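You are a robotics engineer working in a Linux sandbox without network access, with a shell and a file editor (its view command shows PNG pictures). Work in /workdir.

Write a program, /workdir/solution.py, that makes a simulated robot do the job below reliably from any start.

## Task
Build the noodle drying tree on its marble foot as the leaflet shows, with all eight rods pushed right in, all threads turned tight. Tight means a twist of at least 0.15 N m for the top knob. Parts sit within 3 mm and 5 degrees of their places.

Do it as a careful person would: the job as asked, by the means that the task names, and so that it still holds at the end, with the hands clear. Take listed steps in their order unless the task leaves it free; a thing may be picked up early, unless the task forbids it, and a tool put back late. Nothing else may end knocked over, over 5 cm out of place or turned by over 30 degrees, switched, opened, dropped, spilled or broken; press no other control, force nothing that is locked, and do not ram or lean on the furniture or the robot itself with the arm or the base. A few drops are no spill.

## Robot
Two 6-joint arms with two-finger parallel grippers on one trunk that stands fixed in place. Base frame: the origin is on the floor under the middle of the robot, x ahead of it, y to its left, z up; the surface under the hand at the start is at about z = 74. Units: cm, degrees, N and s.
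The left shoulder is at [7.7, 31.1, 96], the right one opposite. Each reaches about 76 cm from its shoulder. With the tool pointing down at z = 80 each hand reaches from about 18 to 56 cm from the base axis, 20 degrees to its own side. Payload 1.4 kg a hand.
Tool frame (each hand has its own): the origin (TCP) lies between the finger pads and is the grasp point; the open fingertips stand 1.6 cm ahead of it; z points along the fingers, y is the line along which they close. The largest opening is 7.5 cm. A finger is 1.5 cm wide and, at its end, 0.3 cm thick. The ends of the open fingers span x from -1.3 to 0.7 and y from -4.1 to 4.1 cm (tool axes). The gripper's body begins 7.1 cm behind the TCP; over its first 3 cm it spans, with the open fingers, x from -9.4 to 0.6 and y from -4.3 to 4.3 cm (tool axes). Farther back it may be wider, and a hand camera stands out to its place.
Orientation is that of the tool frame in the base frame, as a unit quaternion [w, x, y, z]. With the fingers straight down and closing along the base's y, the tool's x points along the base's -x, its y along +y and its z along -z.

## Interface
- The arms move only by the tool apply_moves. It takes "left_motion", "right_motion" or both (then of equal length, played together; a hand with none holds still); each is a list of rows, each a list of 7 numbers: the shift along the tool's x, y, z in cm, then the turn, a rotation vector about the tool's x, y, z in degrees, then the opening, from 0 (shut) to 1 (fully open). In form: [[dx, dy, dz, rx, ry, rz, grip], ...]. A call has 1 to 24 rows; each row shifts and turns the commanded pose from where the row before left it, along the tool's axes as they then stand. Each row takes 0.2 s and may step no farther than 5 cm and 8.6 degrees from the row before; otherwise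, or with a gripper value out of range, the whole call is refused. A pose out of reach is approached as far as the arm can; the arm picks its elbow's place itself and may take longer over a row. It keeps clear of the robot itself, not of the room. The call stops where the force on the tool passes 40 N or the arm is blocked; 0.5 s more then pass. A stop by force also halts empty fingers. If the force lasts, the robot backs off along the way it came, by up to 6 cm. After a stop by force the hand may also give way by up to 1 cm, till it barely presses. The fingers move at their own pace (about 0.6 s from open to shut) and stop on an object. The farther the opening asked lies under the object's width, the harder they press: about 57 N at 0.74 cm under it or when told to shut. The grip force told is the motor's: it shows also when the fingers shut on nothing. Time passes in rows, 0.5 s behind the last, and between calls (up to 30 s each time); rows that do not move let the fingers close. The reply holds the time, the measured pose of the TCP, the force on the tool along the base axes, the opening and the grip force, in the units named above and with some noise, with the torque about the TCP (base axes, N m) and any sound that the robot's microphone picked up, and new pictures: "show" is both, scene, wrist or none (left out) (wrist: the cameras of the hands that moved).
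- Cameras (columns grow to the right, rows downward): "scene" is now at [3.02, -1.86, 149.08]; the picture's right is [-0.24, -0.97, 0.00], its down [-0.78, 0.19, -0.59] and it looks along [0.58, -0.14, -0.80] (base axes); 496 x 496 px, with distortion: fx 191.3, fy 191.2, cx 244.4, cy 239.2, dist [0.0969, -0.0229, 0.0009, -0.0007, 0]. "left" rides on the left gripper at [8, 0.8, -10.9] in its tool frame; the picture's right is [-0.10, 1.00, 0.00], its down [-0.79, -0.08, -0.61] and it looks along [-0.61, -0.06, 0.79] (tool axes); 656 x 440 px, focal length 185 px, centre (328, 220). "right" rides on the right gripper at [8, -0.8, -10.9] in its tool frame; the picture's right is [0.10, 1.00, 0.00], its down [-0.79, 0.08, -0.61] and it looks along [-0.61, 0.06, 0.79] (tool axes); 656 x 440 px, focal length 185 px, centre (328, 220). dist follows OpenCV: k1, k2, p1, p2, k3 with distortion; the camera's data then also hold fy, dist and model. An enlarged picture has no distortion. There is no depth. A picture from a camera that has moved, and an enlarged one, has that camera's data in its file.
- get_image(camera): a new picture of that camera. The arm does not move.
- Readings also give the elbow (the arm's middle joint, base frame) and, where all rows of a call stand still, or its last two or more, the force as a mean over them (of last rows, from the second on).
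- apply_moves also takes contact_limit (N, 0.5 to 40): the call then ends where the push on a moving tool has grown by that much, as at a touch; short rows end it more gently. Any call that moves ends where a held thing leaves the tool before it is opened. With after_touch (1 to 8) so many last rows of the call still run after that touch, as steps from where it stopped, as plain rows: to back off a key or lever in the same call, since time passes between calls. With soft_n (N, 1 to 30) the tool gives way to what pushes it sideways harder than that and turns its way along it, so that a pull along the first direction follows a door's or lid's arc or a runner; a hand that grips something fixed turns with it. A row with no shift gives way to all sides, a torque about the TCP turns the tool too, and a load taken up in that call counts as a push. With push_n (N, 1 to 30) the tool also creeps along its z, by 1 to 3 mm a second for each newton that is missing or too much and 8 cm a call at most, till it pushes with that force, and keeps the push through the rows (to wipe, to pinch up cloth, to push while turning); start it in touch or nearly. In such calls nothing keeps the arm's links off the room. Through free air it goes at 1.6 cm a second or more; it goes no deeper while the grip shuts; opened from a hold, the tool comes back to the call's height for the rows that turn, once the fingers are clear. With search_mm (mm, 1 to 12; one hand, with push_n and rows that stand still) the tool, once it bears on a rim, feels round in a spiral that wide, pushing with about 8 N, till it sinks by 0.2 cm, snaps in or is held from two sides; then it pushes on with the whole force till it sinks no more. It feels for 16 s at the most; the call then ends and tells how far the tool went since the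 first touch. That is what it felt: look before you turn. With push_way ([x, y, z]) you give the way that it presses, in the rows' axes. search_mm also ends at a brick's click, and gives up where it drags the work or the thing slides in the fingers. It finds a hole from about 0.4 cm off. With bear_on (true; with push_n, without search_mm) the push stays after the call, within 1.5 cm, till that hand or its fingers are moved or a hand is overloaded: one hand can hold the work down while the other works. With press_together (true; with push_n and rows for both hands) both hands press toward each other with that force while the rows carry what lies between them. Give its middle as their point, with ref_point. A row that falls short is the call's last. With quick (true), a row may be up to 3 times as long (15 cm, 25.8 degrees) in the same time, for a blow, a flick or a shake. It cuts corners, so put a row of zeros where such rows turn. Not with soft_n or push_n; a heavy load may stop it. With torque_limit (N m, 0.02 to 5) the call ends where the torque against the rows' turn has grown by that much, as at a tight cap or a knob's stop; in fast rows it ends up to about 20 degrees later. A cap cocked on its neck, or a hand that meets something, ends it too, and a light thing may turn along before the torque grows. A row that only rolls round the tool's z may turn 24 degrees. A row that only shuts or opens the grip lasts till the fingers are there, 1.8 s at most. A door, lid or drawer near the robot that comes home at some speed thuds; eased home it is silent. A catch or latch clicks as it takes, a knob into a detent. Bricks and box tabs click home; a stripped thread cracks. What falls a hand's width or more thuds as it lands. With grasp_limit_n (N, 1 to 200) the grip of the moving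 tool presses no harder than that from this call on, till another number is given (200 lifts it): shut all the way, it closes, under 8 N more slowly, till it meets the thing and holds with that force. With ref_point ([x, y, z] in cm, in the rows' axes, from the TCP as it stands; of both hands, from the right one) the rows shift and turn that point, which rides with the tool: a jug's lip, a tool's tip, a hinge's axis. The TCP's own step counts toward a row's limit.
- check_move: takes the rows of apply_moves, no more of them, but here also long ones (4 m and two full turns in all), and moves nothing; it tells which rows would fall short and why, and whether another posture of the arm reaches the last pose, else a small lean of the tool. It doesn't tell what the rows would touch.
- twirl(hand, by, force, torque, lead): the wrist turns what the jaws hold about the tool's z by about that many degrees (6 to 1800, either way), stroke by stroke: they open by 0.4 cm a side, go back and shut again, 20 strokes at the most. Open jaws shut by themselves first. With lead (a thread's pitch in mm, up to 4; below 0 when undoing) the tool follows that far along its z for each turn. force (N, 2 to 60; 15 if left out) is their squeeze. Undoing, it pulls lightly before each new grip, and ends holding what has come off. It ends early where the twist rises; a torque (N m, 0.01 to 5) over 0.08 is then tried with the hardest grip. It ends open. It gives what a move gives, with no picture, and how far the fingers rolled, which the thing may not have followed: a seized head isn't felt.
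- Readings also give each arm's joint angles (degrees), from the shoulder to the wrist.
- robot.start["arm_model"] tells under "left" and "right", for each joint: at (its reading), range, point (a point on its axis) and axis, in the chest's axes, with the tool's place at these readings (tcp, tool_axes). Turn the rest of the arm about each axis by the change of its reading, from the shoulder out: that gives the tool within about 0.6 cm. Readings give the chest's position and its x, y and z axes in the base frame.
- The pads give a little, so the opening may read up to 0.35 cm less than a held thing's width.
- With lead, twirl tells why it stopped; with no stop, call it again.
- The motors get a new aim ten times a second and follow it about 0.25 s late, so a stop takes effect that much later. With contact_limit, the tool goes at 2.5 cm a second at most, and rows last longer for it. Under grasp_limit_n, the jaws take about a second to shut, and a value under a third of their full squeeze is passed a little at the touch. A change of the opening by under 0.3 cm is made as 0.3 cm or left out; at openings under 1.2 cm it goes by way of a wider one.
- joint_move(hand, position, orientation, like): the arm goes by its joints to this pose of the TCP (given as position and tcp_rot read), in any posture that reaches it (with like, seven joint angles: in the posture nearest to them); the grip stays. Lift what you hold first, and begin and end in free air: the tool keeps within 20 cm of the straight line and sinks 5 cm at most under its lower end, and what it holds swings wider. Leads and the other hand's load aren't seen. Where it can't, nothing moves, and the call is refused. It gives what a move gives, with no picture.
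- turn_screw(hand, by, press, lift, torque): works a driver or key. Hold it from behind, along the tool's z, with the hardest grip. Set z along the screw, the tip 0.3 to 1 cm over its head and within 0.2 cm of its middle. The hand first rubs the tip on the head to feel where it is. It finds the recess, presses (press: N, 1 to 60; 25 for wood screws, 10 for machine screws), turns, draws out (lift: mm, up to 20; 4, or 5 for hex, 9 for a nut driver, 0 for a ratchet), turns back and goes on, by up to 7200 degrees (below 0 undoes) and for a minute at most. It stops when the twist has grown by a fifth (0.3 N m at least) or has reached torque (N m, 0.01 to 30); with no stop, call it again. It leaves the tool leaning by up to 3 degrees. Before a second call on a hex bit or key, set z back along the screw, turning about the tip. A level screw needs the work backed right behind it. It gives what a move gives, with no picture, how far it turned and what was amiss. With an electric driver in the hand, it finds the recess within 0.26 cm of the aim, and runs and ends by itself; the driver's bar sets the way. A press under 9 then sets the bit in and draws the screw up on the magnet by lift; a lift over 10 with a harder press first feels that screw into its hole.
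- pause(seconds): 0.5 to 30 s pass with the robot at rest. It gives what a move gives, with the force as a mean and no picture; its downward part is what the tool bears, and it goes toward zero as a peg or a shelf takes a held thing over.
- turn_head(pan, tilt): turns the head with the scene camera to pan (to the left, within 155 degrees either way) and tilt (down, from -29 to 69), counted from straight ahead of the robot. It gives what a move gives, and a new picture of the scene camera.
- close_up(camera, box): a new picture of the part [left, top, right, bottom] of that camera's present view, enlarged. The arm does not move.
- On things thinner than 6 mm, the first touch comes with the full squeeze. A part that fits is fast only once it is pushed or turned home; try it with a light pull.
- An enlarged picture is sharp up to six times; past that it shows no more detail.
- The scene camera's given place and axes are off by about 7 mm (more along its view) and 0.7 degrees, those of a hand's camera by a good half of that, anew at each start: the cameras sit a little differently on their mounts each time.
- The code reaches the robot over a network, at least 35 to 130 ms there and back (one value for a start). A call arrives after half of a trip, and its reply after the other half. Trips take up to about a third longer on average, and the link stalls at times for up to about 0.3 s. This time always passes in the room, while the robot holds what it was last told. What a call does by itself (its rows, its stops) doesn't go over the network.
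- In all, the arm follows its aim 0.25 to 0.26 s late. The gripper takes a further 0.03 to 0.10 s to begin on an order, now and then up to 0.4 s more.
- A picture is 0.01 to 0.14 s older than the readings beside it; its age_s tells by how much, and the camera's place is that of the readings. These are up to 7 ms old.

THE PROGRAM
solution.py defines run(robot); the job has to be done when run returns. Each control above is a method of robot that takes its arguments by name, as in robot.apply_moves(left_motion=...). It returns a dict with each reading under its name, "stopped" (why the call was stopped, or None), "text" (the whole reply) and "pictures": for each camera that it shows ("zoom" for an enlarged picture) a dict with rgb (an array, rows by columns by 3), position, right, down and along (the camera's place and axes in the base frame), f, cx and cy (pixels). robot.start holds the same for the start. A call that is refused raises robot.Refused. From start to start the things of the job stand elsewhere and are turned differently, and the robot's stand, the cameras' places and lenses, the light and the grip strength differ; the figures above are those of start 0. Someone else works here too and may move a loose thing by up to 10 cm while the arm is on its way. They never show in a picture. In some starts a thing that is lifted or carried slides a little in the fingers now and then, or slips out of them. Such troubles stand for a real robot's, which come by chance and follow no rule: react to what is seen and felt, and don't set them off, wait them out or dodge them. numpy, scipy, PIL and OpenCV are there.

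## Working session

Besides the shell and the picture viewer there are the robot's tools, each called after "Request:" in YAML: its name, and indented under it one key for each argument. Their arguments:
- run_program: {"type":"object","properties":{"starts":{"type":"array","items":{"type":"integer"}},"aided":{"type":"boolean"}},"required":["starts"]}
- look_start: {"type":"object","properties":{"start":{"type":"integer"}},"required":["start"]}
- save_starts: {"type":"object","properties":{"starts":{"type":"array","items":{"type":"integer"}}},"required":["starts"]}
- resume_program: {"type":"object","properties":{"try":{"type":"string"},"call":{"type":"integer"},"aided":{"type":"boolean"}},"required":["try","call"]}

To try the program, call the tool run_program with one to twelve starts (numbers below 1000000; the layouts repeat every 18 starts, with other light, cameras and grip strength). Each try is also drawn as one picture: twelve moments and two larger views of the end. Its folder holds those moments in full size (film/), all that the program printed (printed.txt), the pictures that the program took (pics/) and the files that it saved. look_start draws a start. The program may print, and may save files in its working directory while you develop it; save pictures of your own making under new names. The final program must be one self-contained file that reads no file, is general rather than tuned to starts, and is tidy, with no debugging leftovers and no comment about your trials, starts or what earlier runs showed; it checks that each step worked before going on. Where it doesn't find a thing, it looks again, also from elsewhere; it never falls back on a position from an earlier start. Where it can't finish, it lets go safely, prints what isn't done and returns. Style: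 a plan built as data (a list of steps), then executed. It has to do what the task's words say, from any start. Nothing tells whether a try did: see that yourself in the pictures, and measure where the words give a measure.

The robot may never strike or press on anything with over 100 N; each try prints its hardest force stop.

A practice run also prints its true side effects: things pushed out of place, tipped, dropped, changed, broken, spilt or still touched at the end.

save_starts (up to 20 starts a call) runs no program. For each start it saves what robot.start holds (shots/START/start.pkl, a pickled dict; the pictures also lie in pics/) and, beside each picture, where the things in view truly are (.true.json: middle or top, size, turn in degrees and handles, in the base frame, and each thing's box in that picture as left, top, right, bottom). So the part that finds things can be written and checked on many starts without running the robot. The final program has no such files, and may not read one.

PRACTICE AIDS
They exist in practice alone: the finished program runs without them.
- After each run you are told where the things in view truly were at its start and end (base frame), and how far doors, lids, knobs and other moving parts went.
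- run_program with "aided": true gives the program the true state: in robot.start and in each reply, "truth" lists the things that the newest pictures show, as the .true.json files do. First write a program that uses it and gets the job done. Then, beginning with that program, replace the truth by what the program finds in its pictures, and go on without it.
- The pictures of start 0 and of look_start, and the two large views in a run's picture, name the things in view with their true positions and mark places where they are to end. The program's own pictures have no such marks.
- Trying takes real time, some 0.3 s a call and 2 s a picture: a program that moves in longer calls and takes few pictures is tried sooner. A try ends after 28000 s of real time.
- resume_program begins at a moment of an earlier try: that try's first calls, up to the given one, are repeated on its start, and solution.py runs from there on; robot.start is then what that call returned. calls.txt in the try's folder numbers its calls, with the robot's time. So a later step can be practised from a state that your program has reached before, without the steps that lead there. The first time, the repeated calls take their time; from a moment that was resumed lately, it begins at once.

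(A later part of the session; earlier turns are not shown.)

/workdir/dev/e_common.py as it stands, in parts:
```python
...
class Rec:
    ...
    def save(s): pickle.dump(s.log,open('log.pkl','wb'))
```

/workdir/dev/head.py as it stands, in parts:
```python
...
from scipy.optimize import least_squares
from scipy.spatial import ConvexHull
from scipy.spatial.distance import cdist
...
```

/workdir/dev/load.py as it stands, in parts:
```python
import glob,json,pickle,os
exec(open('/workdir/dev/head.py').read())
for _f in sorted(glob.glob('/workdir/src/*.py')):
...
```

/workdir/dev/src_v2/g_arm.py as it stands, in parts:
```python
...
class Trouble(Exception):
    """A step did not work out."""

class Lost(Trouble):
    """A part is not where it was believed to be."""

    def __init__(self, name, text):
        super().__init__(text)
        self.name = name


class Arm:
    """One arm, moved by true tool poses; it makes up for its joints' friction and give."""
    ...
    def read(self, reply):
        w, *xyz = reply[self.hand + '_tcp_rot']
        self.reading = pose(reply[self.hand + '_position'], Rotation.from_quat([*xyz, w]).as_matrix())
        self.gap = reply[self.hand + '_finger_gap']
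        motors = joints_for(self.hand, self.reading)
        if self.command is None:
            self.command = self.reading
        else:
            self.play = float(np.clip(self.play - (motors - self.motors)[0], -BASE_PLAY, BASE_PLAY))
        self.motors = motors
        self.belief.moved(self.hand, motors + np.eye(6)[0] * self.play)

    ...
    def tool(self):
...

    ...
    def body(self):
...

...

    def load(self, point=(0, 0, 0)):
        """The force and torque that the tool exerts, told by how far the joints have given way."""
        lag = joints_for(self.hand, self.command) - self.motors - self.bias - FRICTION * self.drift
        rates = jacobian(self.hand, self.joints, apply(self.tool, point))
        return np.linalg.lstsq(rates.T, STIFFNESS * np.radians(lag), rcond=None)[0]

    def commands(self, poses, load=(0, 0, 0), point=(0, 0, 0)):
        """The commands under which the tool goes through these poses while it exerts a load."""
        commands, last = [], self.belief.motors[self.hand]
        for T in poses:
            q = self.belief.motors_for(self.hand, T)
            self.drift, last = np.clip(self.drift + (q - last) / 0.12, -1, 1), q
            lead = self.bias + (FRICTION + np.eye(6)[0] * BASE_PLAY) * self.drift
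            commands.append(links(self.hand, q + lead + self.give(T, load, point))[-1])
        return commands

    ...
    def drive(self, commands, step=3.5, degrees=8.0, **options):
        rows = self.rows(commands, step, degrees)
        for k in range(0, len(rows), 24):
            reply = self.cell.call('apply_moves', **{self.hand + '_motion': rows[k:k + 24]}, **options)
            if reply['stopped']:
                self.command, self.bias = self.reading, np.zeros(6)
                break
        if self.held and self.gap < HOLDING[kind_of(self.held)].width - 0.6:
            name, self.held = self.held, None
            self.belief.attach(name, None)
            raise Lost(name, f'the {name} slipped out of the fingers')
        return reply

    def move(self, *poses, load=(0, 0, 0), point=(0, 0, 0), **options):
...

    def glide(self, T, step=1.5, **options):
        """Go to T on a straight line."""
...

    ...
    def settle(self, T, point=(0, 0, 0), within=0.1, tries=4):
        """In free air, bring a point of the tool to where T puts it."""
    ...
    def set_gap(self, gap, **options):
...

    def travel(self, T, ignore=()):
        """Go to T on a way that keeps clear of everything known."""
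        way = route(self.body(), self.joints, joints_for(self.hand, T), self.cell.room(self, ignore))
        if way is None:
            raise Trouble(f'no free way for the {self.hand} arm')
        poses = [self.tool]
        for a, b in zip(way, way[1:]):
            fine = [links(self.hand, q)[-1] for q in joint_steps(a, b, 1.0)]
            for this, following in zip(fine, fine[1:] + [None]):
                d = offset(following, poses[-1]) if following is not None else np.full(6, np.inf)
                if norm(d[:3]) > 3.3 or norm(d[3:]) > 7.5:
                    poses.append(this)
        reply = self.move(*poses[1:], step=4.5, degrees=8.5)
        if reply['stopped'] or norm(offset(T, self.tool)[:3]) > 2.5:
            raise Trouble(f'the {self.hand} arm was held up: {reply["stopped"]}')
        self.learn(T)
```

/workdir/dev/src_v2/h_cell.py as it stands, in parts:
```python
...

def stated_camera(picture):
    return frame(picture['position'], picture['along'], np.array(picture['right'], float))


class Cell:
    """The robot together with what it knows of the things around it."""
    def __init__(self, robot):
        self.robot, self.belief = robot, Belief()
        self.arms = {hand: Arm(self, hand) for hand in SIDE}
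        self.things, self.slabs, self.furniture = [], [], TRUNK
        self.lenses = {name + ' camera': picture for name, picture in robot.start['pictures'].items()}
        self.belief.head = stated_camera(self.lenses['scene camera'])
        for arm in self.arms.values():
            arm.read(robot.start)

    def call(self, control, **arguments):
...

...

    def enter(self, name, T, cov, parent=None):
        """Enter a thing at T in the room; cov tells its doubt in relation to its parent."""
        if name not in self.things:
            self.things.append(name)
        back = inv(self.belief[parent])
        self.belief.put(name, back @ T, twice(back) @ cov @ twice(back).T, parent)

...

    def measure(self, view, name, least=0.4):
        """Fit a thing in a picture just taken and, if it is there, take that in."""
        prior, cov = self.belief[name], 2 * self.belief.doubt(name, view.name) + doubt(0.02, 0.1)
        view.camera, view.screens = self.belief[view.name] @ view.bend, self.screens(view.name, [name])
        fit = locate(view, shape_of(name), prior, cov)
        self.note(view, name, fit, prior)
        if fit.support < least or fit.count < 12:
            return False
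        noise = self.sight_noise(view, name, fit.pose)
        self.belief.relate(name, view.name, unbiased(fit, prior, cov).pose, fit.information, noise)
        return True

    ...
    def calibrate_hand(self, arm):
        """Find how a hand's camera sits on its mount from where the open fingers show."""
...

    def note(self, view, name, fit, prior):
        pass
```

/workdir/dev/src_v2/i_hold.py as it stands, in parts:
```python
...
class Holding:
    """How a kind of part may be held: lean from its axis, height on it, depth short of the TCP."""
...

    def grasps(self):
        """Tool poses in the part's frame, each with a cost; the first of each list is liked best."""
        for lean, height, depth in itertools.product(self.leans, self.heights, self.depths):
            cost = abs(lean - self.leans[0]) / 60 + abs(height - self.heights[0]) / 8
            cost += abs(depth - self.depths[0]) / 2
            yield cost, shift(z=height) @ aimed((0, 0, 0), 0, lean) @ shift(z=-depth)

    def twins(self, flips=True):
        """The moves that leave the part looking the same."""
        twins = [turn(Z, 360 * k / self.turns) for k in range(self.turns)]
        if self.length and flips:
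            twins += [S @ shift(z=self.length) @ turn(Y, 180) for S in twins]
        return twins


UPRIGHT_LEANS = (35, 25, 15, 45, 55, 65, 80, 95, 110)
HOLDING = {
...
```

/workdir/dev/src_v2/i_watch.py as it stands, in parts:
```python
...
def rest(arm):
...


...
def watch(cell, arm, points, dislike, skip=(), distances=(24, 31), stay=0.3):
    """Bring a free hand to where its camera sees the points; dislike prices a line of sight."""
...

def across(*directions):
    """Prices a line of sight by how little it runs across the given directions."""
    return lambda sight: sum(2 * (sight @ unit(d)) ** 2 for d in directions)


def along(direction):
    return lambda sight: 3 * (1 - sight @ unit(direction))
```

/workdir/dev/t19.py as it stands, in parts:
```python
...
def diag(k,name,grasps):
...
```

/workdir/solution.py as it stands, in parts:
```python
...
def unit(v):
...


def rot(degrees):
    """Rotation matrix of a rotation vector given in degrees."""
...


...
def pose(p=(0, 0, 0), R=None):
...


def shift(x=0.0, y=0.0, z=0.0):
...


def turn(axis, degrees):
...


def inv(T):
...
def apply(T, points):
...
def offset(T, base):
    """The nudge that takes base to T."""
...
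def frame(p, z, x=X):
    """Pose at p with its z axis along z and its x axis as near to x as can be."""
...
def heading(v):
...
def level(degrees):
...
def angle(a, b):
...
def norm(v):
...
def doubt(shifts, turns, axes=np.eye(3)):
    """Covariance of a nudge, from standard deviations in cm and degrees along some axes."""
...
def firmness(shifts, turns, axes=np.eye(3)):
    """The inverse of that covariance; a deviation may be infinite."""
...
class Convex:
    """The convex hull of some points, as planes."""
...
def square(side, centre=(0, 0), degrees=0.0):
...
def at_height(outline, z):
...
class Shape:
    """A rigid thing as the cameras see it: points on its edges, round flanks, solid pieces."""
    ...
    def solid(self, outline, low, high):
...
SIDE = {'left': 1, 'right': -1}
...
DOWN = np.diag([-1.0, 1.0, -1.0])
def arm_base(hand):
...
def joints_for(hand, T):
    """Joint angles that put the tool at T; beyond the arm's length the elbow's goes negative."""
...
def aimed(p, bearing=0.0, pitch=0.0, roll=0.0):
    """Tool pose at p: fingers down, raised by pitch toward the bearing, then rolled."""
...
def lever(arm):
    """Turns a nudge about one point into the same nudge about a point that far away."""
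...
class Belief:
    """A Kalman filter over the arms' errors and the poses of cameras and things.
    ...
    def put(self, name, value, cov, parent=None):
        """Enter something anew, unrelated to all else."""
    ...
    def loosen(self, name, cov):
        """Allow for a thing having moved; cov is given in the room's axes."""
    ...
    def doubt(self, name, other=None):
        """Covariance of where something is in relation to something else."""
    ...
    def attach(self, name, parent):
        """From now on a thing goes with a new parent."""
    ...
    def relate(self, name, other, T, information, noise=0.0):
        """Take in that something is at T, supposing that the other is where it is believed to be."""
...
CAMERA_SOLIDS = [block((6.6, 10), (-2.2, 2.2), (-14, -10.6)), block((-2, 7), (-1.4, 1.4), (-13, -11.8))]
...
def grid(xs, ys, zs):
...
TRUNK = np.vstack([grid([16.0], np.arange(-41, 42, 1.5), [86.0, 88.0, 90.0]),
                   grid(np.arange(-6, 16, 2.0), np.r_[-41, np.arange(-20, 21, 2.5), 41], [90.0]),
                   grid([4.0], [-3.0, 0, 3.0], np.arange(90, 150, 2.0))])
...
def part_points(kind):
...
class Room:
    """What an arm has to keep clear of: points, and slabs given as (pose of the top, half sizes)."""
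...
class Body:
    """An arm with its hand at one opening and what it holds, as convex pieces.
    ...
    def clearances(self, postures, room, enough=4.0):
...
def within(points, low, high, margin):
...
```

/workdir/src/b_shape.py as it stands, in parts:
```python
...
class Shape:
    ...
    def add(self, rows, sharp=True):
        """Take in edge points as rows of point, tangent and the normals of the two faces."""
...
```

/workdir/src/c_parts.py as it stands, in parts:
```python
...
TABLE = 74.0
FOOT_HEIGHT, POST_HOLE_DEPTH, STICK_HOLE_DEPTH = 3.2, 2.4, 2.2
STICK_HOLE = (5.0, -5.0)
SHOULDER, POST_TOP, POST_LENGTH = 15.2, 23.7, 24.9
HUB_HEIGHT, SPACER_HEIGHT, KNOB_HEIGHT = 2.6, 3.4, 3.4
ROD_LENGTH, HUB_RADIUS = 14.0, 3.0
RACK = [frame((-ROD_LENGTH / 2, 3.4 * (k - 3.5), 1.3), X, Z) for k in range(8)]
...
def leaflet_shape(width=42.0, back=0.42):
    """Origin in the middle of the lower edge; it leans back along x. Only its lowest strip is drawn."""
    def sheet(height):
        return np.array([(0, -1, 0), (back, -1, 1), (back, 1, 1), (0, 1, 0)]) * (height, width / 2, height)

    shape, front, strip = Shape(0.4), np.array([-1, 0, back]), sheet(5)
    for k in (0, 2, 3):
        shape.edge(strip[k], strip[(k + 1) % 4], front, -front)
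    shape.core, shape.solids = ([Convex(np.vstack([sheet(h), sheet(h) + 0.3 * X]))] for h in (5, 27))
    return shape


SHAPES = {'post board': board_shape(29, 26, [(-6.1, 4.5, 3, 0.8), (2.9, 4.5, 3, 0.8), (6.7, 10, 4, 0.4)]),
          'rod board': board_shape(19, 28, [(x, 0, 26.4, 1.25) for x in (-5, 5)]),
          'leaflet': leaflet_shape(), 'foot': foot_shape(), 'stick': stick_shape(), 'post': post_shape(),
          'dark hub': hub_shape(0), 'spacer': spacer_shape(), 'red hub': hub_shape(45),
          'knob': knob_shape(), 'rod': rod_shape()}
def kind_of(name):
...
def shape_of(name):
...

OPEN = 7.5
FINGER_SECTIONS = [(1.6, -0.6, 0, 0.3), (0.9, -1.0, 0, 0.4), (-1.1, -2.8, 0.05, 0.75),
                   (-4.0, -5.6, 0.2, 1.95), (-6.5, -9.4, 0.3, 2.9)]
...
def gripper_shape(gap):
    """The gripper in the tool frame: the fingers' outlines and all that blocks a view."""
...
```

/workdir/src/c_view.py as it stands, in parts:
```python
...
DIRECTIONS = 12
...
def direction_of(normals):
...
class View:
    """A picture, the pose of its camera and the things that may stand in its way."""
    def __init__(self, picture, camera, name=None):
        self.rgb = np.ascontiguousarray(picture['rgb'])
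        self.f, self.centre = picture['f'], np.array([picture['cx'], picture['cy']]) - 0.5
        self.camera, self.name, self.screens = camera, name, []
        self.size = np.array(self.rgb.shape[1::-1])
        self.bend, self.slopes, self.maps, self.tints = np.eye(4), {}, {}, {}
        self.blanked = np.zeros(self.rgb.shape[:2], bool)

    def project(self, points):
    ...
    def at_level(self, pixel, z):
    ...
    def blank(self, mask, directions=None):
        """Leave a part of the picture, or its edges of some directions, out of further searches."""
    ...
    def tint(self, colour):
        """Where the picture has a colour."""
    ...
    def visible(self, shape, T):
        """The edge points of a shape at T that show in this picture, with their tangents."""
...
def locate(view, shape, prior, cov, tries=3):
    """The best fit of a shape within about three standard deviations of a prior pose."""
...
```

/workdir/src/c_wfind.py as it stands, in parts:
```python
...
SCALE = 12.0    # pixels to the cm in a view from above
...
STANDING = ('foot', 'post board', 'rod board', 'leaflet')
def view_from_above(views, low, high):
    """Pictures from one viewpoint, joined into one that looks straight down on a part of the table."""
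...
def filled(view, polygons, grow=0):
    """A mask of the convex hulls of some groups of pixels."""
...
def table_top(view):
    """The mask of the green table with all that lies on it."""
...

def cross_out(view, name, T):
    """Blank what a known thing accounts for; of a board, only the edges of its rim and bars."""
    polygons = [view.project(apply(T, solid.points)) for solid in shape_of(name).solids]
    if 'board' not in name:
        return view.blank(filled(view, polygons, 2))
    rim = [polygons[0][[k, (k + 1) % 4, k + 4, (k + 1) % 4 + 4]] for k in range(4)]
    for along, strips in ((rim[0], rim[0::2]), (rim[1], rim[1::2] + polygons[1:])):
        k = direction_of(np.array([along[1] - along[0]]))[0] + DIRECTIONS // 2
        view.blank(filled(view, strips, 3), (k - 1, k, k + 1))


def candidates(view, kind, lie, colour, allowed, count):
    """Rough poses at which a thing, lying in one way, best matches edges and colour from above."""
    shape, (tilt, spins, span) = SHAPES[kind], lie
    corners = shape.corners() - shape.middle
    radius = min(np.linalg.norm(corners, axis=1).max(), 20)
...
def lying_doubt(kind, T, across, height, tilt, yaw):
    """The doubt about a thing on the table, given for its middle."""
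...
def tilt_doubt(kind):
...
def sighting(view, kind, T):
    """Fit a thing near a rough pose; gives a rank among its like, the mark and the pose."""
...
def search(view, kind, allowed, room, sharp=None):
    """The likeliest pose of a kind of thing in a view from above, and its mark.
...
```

View /tmp/a.png

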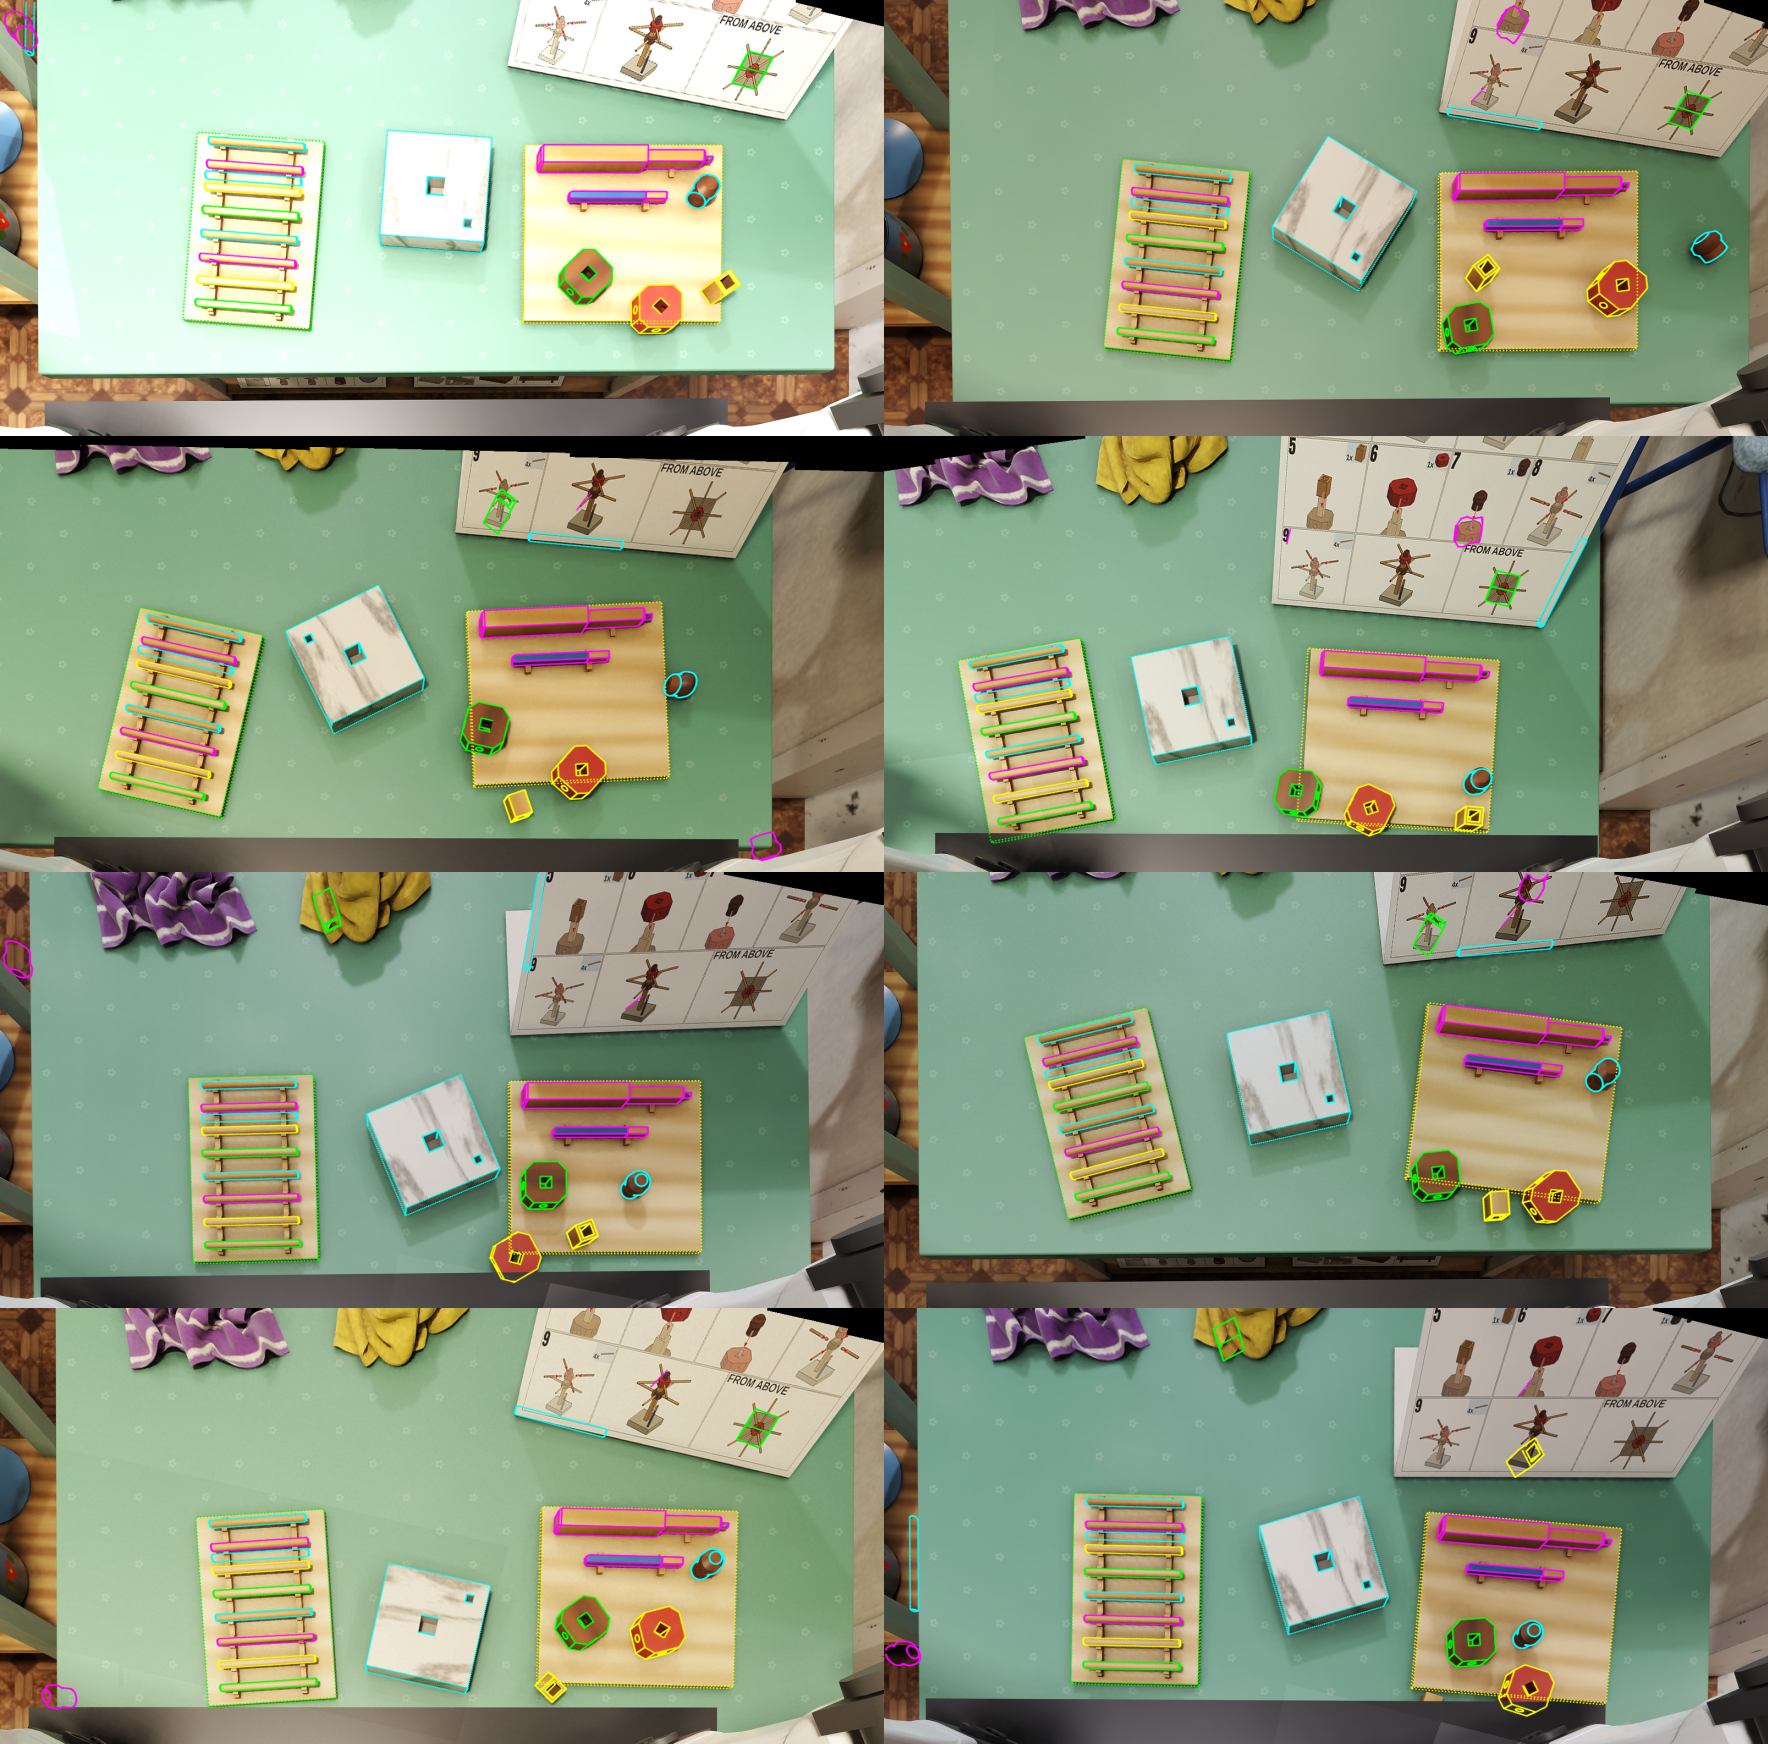

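```bash
cd /workdir; python3 - <<'E'
def sub(f,a,b,n=1):
    s=open(f).read(); assert a in s,(f,a); open(f,'w').write(s.replace(a,b,n))
def between(f,a,b,new):
    s=open(f).read(); i=s.index(a); j=s.index(b,i) if b else len(s); open(f,'w').write(s[:i]+new+s[j:])
sub('src/c_parts.py',"shape, front, strip = Shape(0.4),","shape, front, strip = Shape(0.4, bare=True),")
sub('src/c_parts.py',"OPEN = 7.5\n","""PLATE = Shape().solid(square(1) * (23, 80) + (4.7, 0), 87, 90)
OPEN = 7.5
""")
between('src/c_wfind.py','def cross_out','def candidates','''def footprint(view, name, T, grow):
    return filled(view, [view.project(apply(T, solid.points)) for solid in shape_of(name).solids], grow)


def cross_out(view, name, T):
    """Blank what a known thing accounts for; where parts may lie on it, only its rims."""
    if not shape_of(name).slabs:
        view.blank(footprint(view, name, T, 2))
    for top, halves in shape_of(name).slabs:
        rim = apply(T @ top, at_height(square(2) * halves, 0))
        rim = view.project(np.stack([rim, at_height(rim[:, :2], TABLE)], axis=1))
        for sides in ((0, 1), (2, 3)), ((1, 2), (3, 0)):
            strips = [np.vstack([rim[a], rim[b]]) for a, b in sides]
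            k = direction_of(strips[0][2:3] - strips[0][:1])[0] + DIRECTIONS // 2
            view.blank(filled(view, strips, 3), (k - 1, k, k + 1))


''')
sub('src/c_view.py',"self.camera, self.name, self.screens = camera, name, []","self.camera, self.name, self.screens, self.crossed = camera, name, [], set()")
f='src/g_arm.py'
sub(f,"""        self.gap = reply[self.hand + '_finger_gap']
""","""        self.gap = reply[self.hand + '_finger_gap']
        self.force, self.torque = (np.array(reply[self.hand + key]) for key in ('_wrist_force', '_ft_torque'))
""")
between(f,'    def load(self','    def commands','')
sub(f,"""            name, self.held = self.held, None
            self.belief.attach(name, None)
            raise Lost(name, f'the {name} slipped out of the fingers')
        return reply
""","""            name = self.release(None)
            raise Lost(name, f'the {name} slipped out of the fingers')
        return reply

    def release(self, parent):
        \"\"\"Note that the held part now goes with something else.\"\"\"
        name, self.held = self.held, None
        self.belief.attach(name, parent)
        return name
""")
sub(f,"    def travel(self, T, ignore=()):","    def travel(self, T):")
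sub(f,"self.cell.room(self, ignore))","self.cell.room(self))")
f='src/h_cell.py'
sub(f,"self.things, self.slabs, self.furniture = [], [], TRUNK","self.found, self.unsure, self.furniture, self.table = [], set(), TRUNK, None")
between(f,'    def enter(','    def measure','''    def enter(self, name, T, cov):
        if name not in self.found:
            self.found.append(name)
        self.belief.put(name, T, cov)

    def forget(self, name):
        self.found = [other for other in self.found if other != name]

    def knows(self, name):
        return name is None or name in SIDE or (name in self.found and self.knows(self.belief.parents[name]))

    @property
    def things(self):
        return [name for name in self.found if self.knows(name)]

    def room(self, arm=None, ignore=()):
        """All that an arm may run into; without an arm, all that stands on the table."""
        names = [name for name in self.things if name not in ignore and self.belief.parents[name] not in SIDE]
        points = [apply(self.belief[name], part_points(kind_of(name))) for name in names]
        if arm:
            points.append(self.other(arm).body().points(self.other(arm).joints))
        slabs = [(self.belief[name] @ top, halves) for name in names for top, halves in shape_of(name).slabs]
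        return Room(np.vstack([self.furniture, *points]), slabs)

    def screens(self, camera, skip=()):
        """What may hide a thing from a camera, and by how much to widen it."""
        screens = [(shape_of(name), self.belief[name], -0.3 if 'board' in name else 0.08)
                   for name in self.things if name not in skip]
        for arm in self.arms.values():
            if arm.hand not in skip:
                screens.append((gripper_shape(round(arm.gap, 1)), arm.tool, 0.12 if arm.camera == camera else 0.4))
        return screens + [(PLATE, np.eye(4), 0.2)]

    def pixels(self, camera, points):
        """Where points show in a camera's plain picture, and that picture's size."""
        lens = self.lenses[camera]
        view, (k1, k2) = View(lens, self.belief[camera]), lens.get('dist', (0, 0))[:2]
        pixels = view.project(points) - view.centre
        r2 = np.minimum(((pixels / view.f) ** 2).sum(axis=1, keepdims=True), 2.5)
        return view.centre + pixels * (1 + k1 * r2 + k2 * r2 ** 2), view.size

    def zoom(self, camera, low, high):
        box = [int(round(v)) for v in (*low, *high)]
        picture = self.call('close_up', camera=camera.split()[0], box=box)['pictures']['zoom']
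        return View(picture, self.belief[camera], camera)

    def snap(self, camera, points, margin=1.0):
        """An enlarged picture that takes in these points and a margin around them."""
        pixels, size = self.pixels(camera, points)
        border = margin * self.lenses[camera]['f'] / cdist(points, [self.belief[camera][:3, 3]]).min()
        low, high = np.clip([pixels.min(axis=0) - border, pixels.max(axis=0) + border], 0, size)
        half = size * np.clip(((high - low) / size).max(), 1 / SHARP_ZOOM, 1) / 2
        middle = np.clip((low + high) / 2, half, size - half)
        return self.zoom(camera, middle - half, middle + half)

    def prepare(self, view, name):
        """Bring a picture's camera, and what may hide a thing in it, up to date."""
        view.camera, view.screens = self.belief[view.name] @ view.bend, self.screens(view.name, [name])

''')
between(f,'    def measure','        self.note','''    def measure(self, view, name, near=None, least=0.4):
        """Fit a thing in a picture just taken and, if it is there, take that in.

        near is a pose with its doubt to start from, where the belief is too vague for that.
        """
        prior, cov = near or (self.belief[name], 2 * self.belief.doubt(name, view.name) + doubt(0.02, 0.1))
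        self.prepare(view, name)
        fit = locate(view, shape_of(name), prior, cov)
''')
sub(f,"def stated_camera","SHARP_ZOOM = 6\n\n\ndef stated_camera")
E
git init -q . 2>/dev/null; mv src/i_hold.py src/j_hold.py; mv src/j_skills.py src/k_skills.py; mv src/k_fit.py src/l_fit.py; mv src/l_steps.py src/n_steps.py; rm -rf .git
cat > src/i_xfind.py <<'E'
# ---------------------------------------------------------------- finding things on the table

PARTS = ('stick', 'red hub', 'dark hub', 'knob', 'post', 'spacer')
RODS = tuple(f'rod {k + 1}' for k in range(len(RACK)))
REACHED = np.array([(14, -76), (80, 58)])
LEAST_MARK = {'rod': 0.45, 'post board': 0.45, 'post': 0.5}


def scene_from_above(cell):
    """All of the table that the arms reach, from the scene camera's enlarged pictures."""
    for arm in cell.arms.values():
        rest(arm)
    points = grid(np.arange(14, 72, 2.0), np.arange(-76, 60, 2.0), [TABLE + 1])
    pixels, size = cell.pixels('scene camera', points)
    pixels, side = pixels[within(pixels, 0, size, 0)], size[0] // SHARP_ZOOM + 1
    tiles = np.unique((pixels - pixels.min(axis=0)) // (side - 9), axis=0)
    lows = np.clip(pixels.min(axis=0) + tiles * (side - 9) - 4, 0, size - side).astype(int)
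    return view_from_above([cell.zoom('scene camera', low, low + side) for low in lows], *REACHED)


def take_in(cell, view, name, T):
    """Enter a thing that shows at T in a picture."""
    kind, standing = kind_of(name), name in STANDING
    if standing:
        height = TABLE - shape_of(name).corners()[:, 2].min()
        level_pose = frame((*T[:2, 3], height), Z, T[:3, 0])
        cell.enter(name, level_pose, doubt((5, 5, 0.05), (0.1, 0.1, 20)))
    else:
        cell.enter(name, T, lying_doubt(kind, T, 5, 0.5, tilt_doubt(kind), 20))
    if not cell.measure(view, name, (T, lying_doubt(kind, T, 0.1, 0.4, tilt_doubt(kind) / 2, 1)), 0.2):
        cell.enter(name, T, lying_doubt(kind, T, 0.7, 0.5, tilt_doubt(kind), 4))


def spot(cell, plan, name, allowed=None, sharp=None):
    """Search a view from above for a thing, and enter it if it is there."""
    kind = kind_of(name)
    cell.forget(name)
    for view in filter(None, (plan, sharp)):
        cell.prepare(view, name)
    for other in set(cell.things) - plan.crossed:
        cross_out(plan, other, cell.belief[other])
        plan.crossed.add(other)
    if allowed is None:
        places = plan.at_level(np.indices(plan.size)[:, ::8, ::8].T, TABLE)
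        allowed = cv2.resize(np.uint8(cell.table.distance(places) < 0), plan.size) > 0
    mark, T = search(plan, kind, allowed, cell.room(), sharp)
    cell.note_search(plan, sharp, name, mark, T)
    if mark < LEAST_MARK.get(kind, 0.55):
        return False
    take_in(cell, sharp or plan, name, T @ turn(Z, 180) if kind == 'post board' and T[0, 1] < 0 else T)
    cell.unsure.add(name)
    return True


def note_clutter(cell, plan, top):
    """Big things on the table that are no part of the job are kept clear of as well."""
    rest_of = top & ~plan.tint('green') & ~plan.blanked
    for name in cell.things:
        rest_of &= ~footprint(plan, name, cell.belief[name], 2 * int(SCALE))
    rest_of = cv2.morphologyEx(np.uint8(rest_of), cv2.MORPH_OPEN, np.ones((int(9 * SCALE),) * 2))
    rest_of = cv2.dilate(rest_of, np.ones((int(5 * SCALE),) * 2)) > 0
    stride = int(2 * SCALE)
    places = plan.at_level(np.argwhere(rest_of[::stride, ::stride])[:, ::-1] * stride, TABLE)
    cell.furniture = np.vstack([TRUNK, places + 2 * Z, places + 5 * Z])
    plan.blank(rest_of)


def survey(cell):
    """Find the table, the foot, the boards, the leaflet and the parts with the scene camera."""
    plan = scene_from_above(cell)
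    top = table_top(plan)
    if top.mean() < 0.2:
        raise Trouble('the table was not found')
    rim = plan.at_level(cv2.convexHull(np.argwhere(top[::4, ::4])[:, ::-1].astype(np.int32))[:, 0] * 4, TABLE)
    rim = np.vstack([rim, rim[rim[:, 0] < REACHED[0, 0] + 9] - 5 * X])
    cell.table = Convex(np.vstack([rim - 50 * Z, rim + 50 * Z]))
    for name in STANDING:
        spot(cell, plan, name, top)
    note_clutter(cell, plan, top)
    for name, slot in zip(RODS, RACK if cell.knows('rod board') else ()):
        cell.prepare(plan, name)
        _, mark, T = sighting(plan, 'rod', cell.belief['rod board'] @ slot)
        if mark > 0.33:
            take_in(cell, plan, name, frame(T[:3, 3], T[:3, 2], Z))
    for name in PARTS:
        spot(cell, plan, name)


def scan(cell, name, middle, radius):
    """Search the table around a place with a hand's camera."""
    points = middle + grid((-radius, radius), (-radius, radius), [0])
    for arm in sorted(cell.arms.values(), key=lambda a: norm(arm_base(a.hand) - middle)):
        if not arm.held:
            rest(cell.other(arm))
            if watch(cell, arm, np.vstack([points, [middle] * 4]), along(-Z), skip=[name], stay=0):
                view = cell.snap(arm.camera, points)
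                plan = view_from_above([view], middle[:2] - radius - 4, middle[:2] + radius + 4)
                return spot(cell, plan, name, sharp=view)
    return False


def inspect(cell, name):
    """Look closely at how a thing lies; tell whether it is there."""
    shape = shape_of(name)
    radius = np.linalg.norm(shape.corners() - shape.middle, axis=1).max()
    if scan(cell, name, apply(cell.belief[name], shape.middle), 0.8 * radius + 3):
        cell.unsure.discard(name)
        return True
    cell.forget(name)
    return False


def find(cell, name):
    """Make sure of where a thing is; if need be, look for it all over the table with the hands."""
    if cell.knows(name) and (name not in cell.unsure or inspect(cell, name)):
        return
    if spot(cell, scene_from_above(cell), name) and inspect(cell, name):
        return
    last = cell.belief[name][:3, 3] if name in cell.belief.values else np.array([15, -30, TABLE])
    places = grid((22, 40, 58), np.arange(-54, 55, 18), [TABLE + 1])
    for place in sorted(places, key=lambda p: norm(p - last)):
        if scan(cell, name, place, 13) and inspect(cell, name):
            return
    raise Missing(f'the {name} was not found')


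def calibrate(cell, arm):
    """Learn the errors of an arm and its camera by looking at the foot from three sides."""
    rest(cell.other(arm))
    cell.calibrate_hand(arm)
    bearing, seen = heading(cell.belief['foot'][:3, 3] - arm_base(arm.hand)), []
    for swing, dip in ((0, 75), (45, 45), (-45, 45)):
        corners = apply(cell.belief['foot'], shape_of('foot').corners())
        watch(cell, arm, corners, along(rot(Z * (bearing + swing)) @ rot(Y * dip) @ X), skip=['foot'], stay=0)
        seen += cell.look(arm.camera, 'foot')
    if len(seen) < 2:
        raise Lost('foot', 'the foot is not where it was')
    cell.unsure.discard('foot')
E
python3 - <<'E'
def sub(f,a,b,n=1):
    s=open(f).read(); assert a in s,(f,a); open(f,'w').write(s.replace(a,b,n))
def between(f,a,b,new):
    s=open(f).read(); i=s.index(a); j=s.index(b,i) if b else len(s); open(f,'w').write(s[:i]+new+s[j:])
sub('/workdir/src/g_arm.py','class Lost','''class Missing(Trouble):
    """A thing is nowhere to be found, or cannot be reached."""


class Lost''')
sub('/workdir/src/h_cell.py','    def note(self','''    def note_search(self, plan, sharp, name, mark, T):
        pass

    def note(self''')
between('/workdir/src/i_watch.py','def across','def along','''def across(axis, other):
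    """Prices a line of sight that is to run across another and a little against an axis."""
    return lambda sight: 2 * (sight @ unit(other)) ** 2 + 2 * (sight @ axis + 0.25) ** 2


''')
f='/workdir/src/j_hold.py'
between(f,'    def grasps','    def twins','')
between(f,'UPRIGHT_LEANS',None,'''UPRIGHT_LEANS = (35, 25, 15, 45, 55, 65, 80, 95, 110, 125, -70, -90, -110)
LONG_LEANS = (65, 58, 75, 85, 95, 105, 120, -60, -80, -100, -120)
HUB_HOLDING = Holding(6.0, (35, 25, 15, 45, 55, 70, 90), (1.7,), (0.2, 0.6, 1.0), length=HUB_HEIGHT)
HOLDING = {
    'stick': Holding(1.0, LONG_LEANS, (8, 7, 9.5, 11), (0.7, 1.0, 1.3)),
    'post': Holding(2.4, LONG_LEANS, (9, 8, 10.5, 12, 13.5), (0.7, 1.0)),
    'dark hub': HUB_HOLDING, 'red hub': HUB_HOLDING,
    'spacer': Holding(2.6, UPRIGHT_LEANS[:9], (2.0,), (0.2, 0.6, 1.0), length=SPACER_HEIGHT),
    'knob': Holding(3.25, UPRIGHT_LEANS, (2.1,), (0.0, 0.4, 0.8), turns=24),
    'rod': Holding(1.0, (75, 60, 90, 105, 118, -75, -60, -95), (7.5, 6, 9.5), (0.7, 1.25), 24, ROD_LENGTH),
}
HOVER, RETREAT = 5.0, 3.5


def gap_for(name):
    return min(OPEN, HOLDING[kind_of(name)].width + 2.0)


@functools.cache
def grasps_of(kind):
    """Tool poses in a part's frame, each with a cost; the first of each list is liked best."""
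    holding, grasps = HOLDING[kind], []
    palm = gripper_shape(OPEN).solids[-2:] + CAMERA_SOLIDS
    for lean, height, depth in itertools.product(holding.leans, holding.heights, holding.depths):
        cost = min(abs(lean - holding.leans[0]) / 60, 0.9) + abs(height - holding.heights[0]) / 8
        grasp = shift(z=height) @ aimed((0, 0, 0), 0, lean) @ shift(z=-depth)
        if min(solid.distance(apply(inv(grasp), part_points(kind))).min() for solid in palm) > 0.3:
            grasps.append((cost + abs(depth - holding.depths[0]) / 2, grasp))
    return grasps


class Reach:
    """What the ways of handling one part cost one arm, with the other arm out of the way."""

    def __init__(self, cell, arm, name):
        self.arm, self.name, self.holding = arm, name, HOLDING[kind_of(name)]
        self.body, self.room = Body(arm.hand, gap_for(name), fingers=2.5), cell.room(ignore=[name])

    def cheapest(self, choices, limit=np.inf):
        """Of (cost, tool poses, label) choices, the one that costs least, as (cost, label)."""
        priced = []
        for cost, poses, label in choices:
            spare = self.arm.spare(poses[0])
            spare = min(spare, *map(self.arm.spare, poses[1:])) if spare > 2 else spare
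            if spare > 2:
                priced.append((cost + 2.5 * np.exp(-(spare - 2) / 7), poses, label))
        best = (limit, None)
        for cost, poses, label in sorted(priced, key=lambda c: c[0]):
            if cost < best[0]:
                clearance = self.body.clearances([joints_for(self.arm.hand, T) for T in poses], self.room).min()
                cost += 2.5 * np.exp(-(clearance - 0.5) / 0.7) if clearance > 0.5 else np.inf
                best = (cost, label) if cost < best[0] else best
        return best if best[1] is not None else (np.inf, None)

    def taking(self, place, grasp, limit=np.inf):
        """The best twin for taking the part at a place, or setting it down there, with a grasp."""
        poses = [(place @ S @ grasp, S) for S in self.holding.twins()]
        return self.cheapest([(2 * abs(T[2, 1]), [T, shift(z=HOVER) @ T], S) for T, S in poses
                              if T[2, 2] < 0.1 and abs(T[2, 1]) < 0.45], limit)

    def fitting(self, seat, stroke, grasp):
        """The best twin for fitting the part so held into its seat, and for drawing the hand back."""
        lifted = seat @ shift(z=stroke + 2.5)
        return self.cheapest([(0.0, [lifted @ S @ grasp, seat @ S @ grasp, seat @ S @ grasp @ shift(z=-RETREAT)], S)
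                              for S in self.holding.twins(flips=False)])

    def grasps(self, price):
        """The grasps for which a price is finite, with that added to their cost."""
        priced = [(cost + price(grasp)[0], grasp) for cost, grasp in grasps_of(kind_of(self.name))]
        return sorted((g for g in priced if np.isfinite(g[0])), key=lambda g: g[0])

    def choose(self, place, grasps):
        """Of some priced grasps, the one that best suits a place as well."""
        best = Choice(np.inf)
        for cost, grasp in grasps:
            taking, twin = self.taking(place, grasp, best.cost - cost) if cost < best.cost else (np.inf, None)
            if twin is not None:
                best = Choice(cost + taking, self.arm, self.name, place @ twin, grasp)
        return best


@dataclass(order=True)
class Choice:
    """An arm, the pose of a part on the table and the grasp with which it is held there."""
    cost: float
    arm: Arm = field(default=None, compare=False)
    name: str = field(default=None, compare=False)
    place: np.ndarray = field(default=None, compare=False)
    grasp: np.ndarray = field(default=None, compare=False)


def free_places(cell, name, near):
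    """Poses in which a part may be set down, well clear of all else; those near a point come first."""
    kind, room = kind_of(name), cell.room(ignore=[name])
    shape, things = SHAPES[kind], KDTree(room.points[:, :2])
    upright = [] if kind in ('stick', 'post', 'rod') else [(0, way) for way in ((0,) if kind == 'knob' else (0, 30, 60))]
    lying = [] if 'hub' in kind else [(78 if kind == 'knob' else 90, way) for way in range(0, 360, 45)]
    spots, kept = grid(np.arange(24, 57, 2.0), np.arange(-50, 51, 2.0), [TABLE]), []
    levels = [(TABLE, None)] + [(top[2, 3], k) for k, (top, halves) in enumerate(room.slabs) if min(halves) > 10]
    for spot_at, (height, board) in itertools.product(sorted(spots, key=lambda p: norm(p - near)), levels):
        if len(kept) < 10 and all(norm(spot_at - other) > 7 for other in kept):
            for tilt, way in upright + lying:
                T = pose(spot_at, rot(Z * way) @ rot(Y * tilt)) @ pose(-shape.middle)
                T = shift(z=height - apply(T, shape.corners())[:, 2].min()) @ T
                points = apply(T, shape.corners())
                beside = [(np.abs(apply(inv(top), points)[:, :2]) - halves).max(axis=1) for top, halves in room.slabs]
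                beside = [-d if k == board else d for k, d in enumerate(beside)] + [-cell.table.distance(points) - 5]
                if np.min(beside) > 1.5 and things.query(apply(T, part_points(kind))[:, :2])[0].min() > 3.5:
                    kept += [spot_at] * (not kept or kept[-1] is not spot_at)
                    yield T
''')
sub('/workdir/dev/head.py','import ConvexHull','import ConvexHull, KDTree')
E
cat > src/k_skills.py <<'E'
# ---------------------------------------------------------------- taking parts and setting them down

def rename_axes(belief, name, T):
    """Describe a symmetric part by T, another of its equal frames."""
    slot, before = belief.slots[name], belief.values[name]
    belief.values[name] = before @ inv(belief[name]) @ T
    change = np.eye(len(belief.cov))
    change[slot, slot] = lever(belief.values[name][:3, 3] - before[:3, 3])
    belief.cov = change @ belief.cov @ change.T


def close_on(arm, name, squeeze=200):
    """Shut the fingers, and make sure that they hold the part."""
    arm.set_gap(0, grasp_limit_n=squeeze)
    width = HOLDING[kind_of(name)].width
    if not width - 0.5 < arm.gap < width + 0.25:
        arm.set_gap(gap_for(name))
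        arm.glide(arm.tool @ shift(z=-RETREAT))
        raise Lost(name, f'the fingers missed the {name}')


def grip_part(arm, name):
    """Shut the fingers on a part; the pads centre it and square it to themselves."""
    close_on(arm, name)
    belief, arm.held = arm.belief, name
    belief.attach(name, arm.hand)
    belief.loosen(name, doubt((0.08, 0.3, 0.08), (3, 1, 3), arm.tool))
    grip = arm.grip
    along_part = -grip[:3, 3] @ grip[:3, 2]
    axis = grip[:3, 2] * (1, 0, 1)
    side = grip[:3, 0] if HOLDING[kind_of(name)].turns > 4 else np.cross(Y, axis) * np.sign(grip[1, 1])
    squared = frame(apply(grip, (0, 0, along_part)) * (1, 0, 1), axis, side) @ shift(z=-along_part)
    carry = lever(arm.tool[:3, 3] - belief[name][:3, 3])
    information = carry.T @ firmness((np.inf, 0.02, np.inf), (0.3, np.inf, 0.3), arm.tool) @ carry
    belief.relate(name, arm.hand, arm.tool @ squared, information)


def take(cell, choice):
    """Pick a part up in the chosen way."""
    belief, arm, name, grasp = cell.belief, choice.arm, choice.name, choice.grasp
    rename_axes(belief, name, choice.place)
    rest(cell.other(arm))
    arm.opening = gap_for(name) / OPEN
    for go, height in ((arm.travel, HOVER), (arm.glide, 2.0)):
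        go(shift(z=height) @ belief[name] @ grasp)
        if not cell.look(arm.camera, name):
            raise Lost(name, f'the {name} is not where it was')
    arm.settle(shift(z=2.0) @ belief[name] @ grasp, within=0.15)
    arm.glide(belief[name] @ grasp, step=1.0)
    grip_part(arm, name)
    arm.glide(shift(z=HOVER) @ arm.tool)


def set_down(cell, arm, place):
    """Put the held part on the table at a pose."""
    rest(cell.other(arm))
    arm.travel(shift(z=HOVER) @ place @ inv(arm.grip))
    arm.glide(shift(z=0.6) @ place @ inv(arm.grip))
    arm.glide(shift(z=-0.15) @ place @ inv(arm.grip), step=0.15)
    name = arm.release(None)
    arm.set_gap(gap_for(name))
    arm.glide(shift(z=HOVER) @ arm.tool)
    cell.unsure.add(name)


def put_away(cell, arm):
    """Set the held part down wherever that is easiest."""
    reach, places = Reach(cell, arm, arm.held), free_places(cell, arm.held, arm.tool[:3, 3])
    best = min((reach.choose(place, [(0, inv(arm.grip))]) for place in places), default=Choice(np.inf))
    if best.arm is None:
        raise Trouble(f'there is no place to set the {arm.held} down')
    set_down(cell, arm, best.place)


def relay(cell, name, fit_grasps):
    """Move a part to where, and turn it so that, it can be taken with one of these grasps."""
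    reaches = [Reach(cell, arm, name) for arm in cell.arms.values()]
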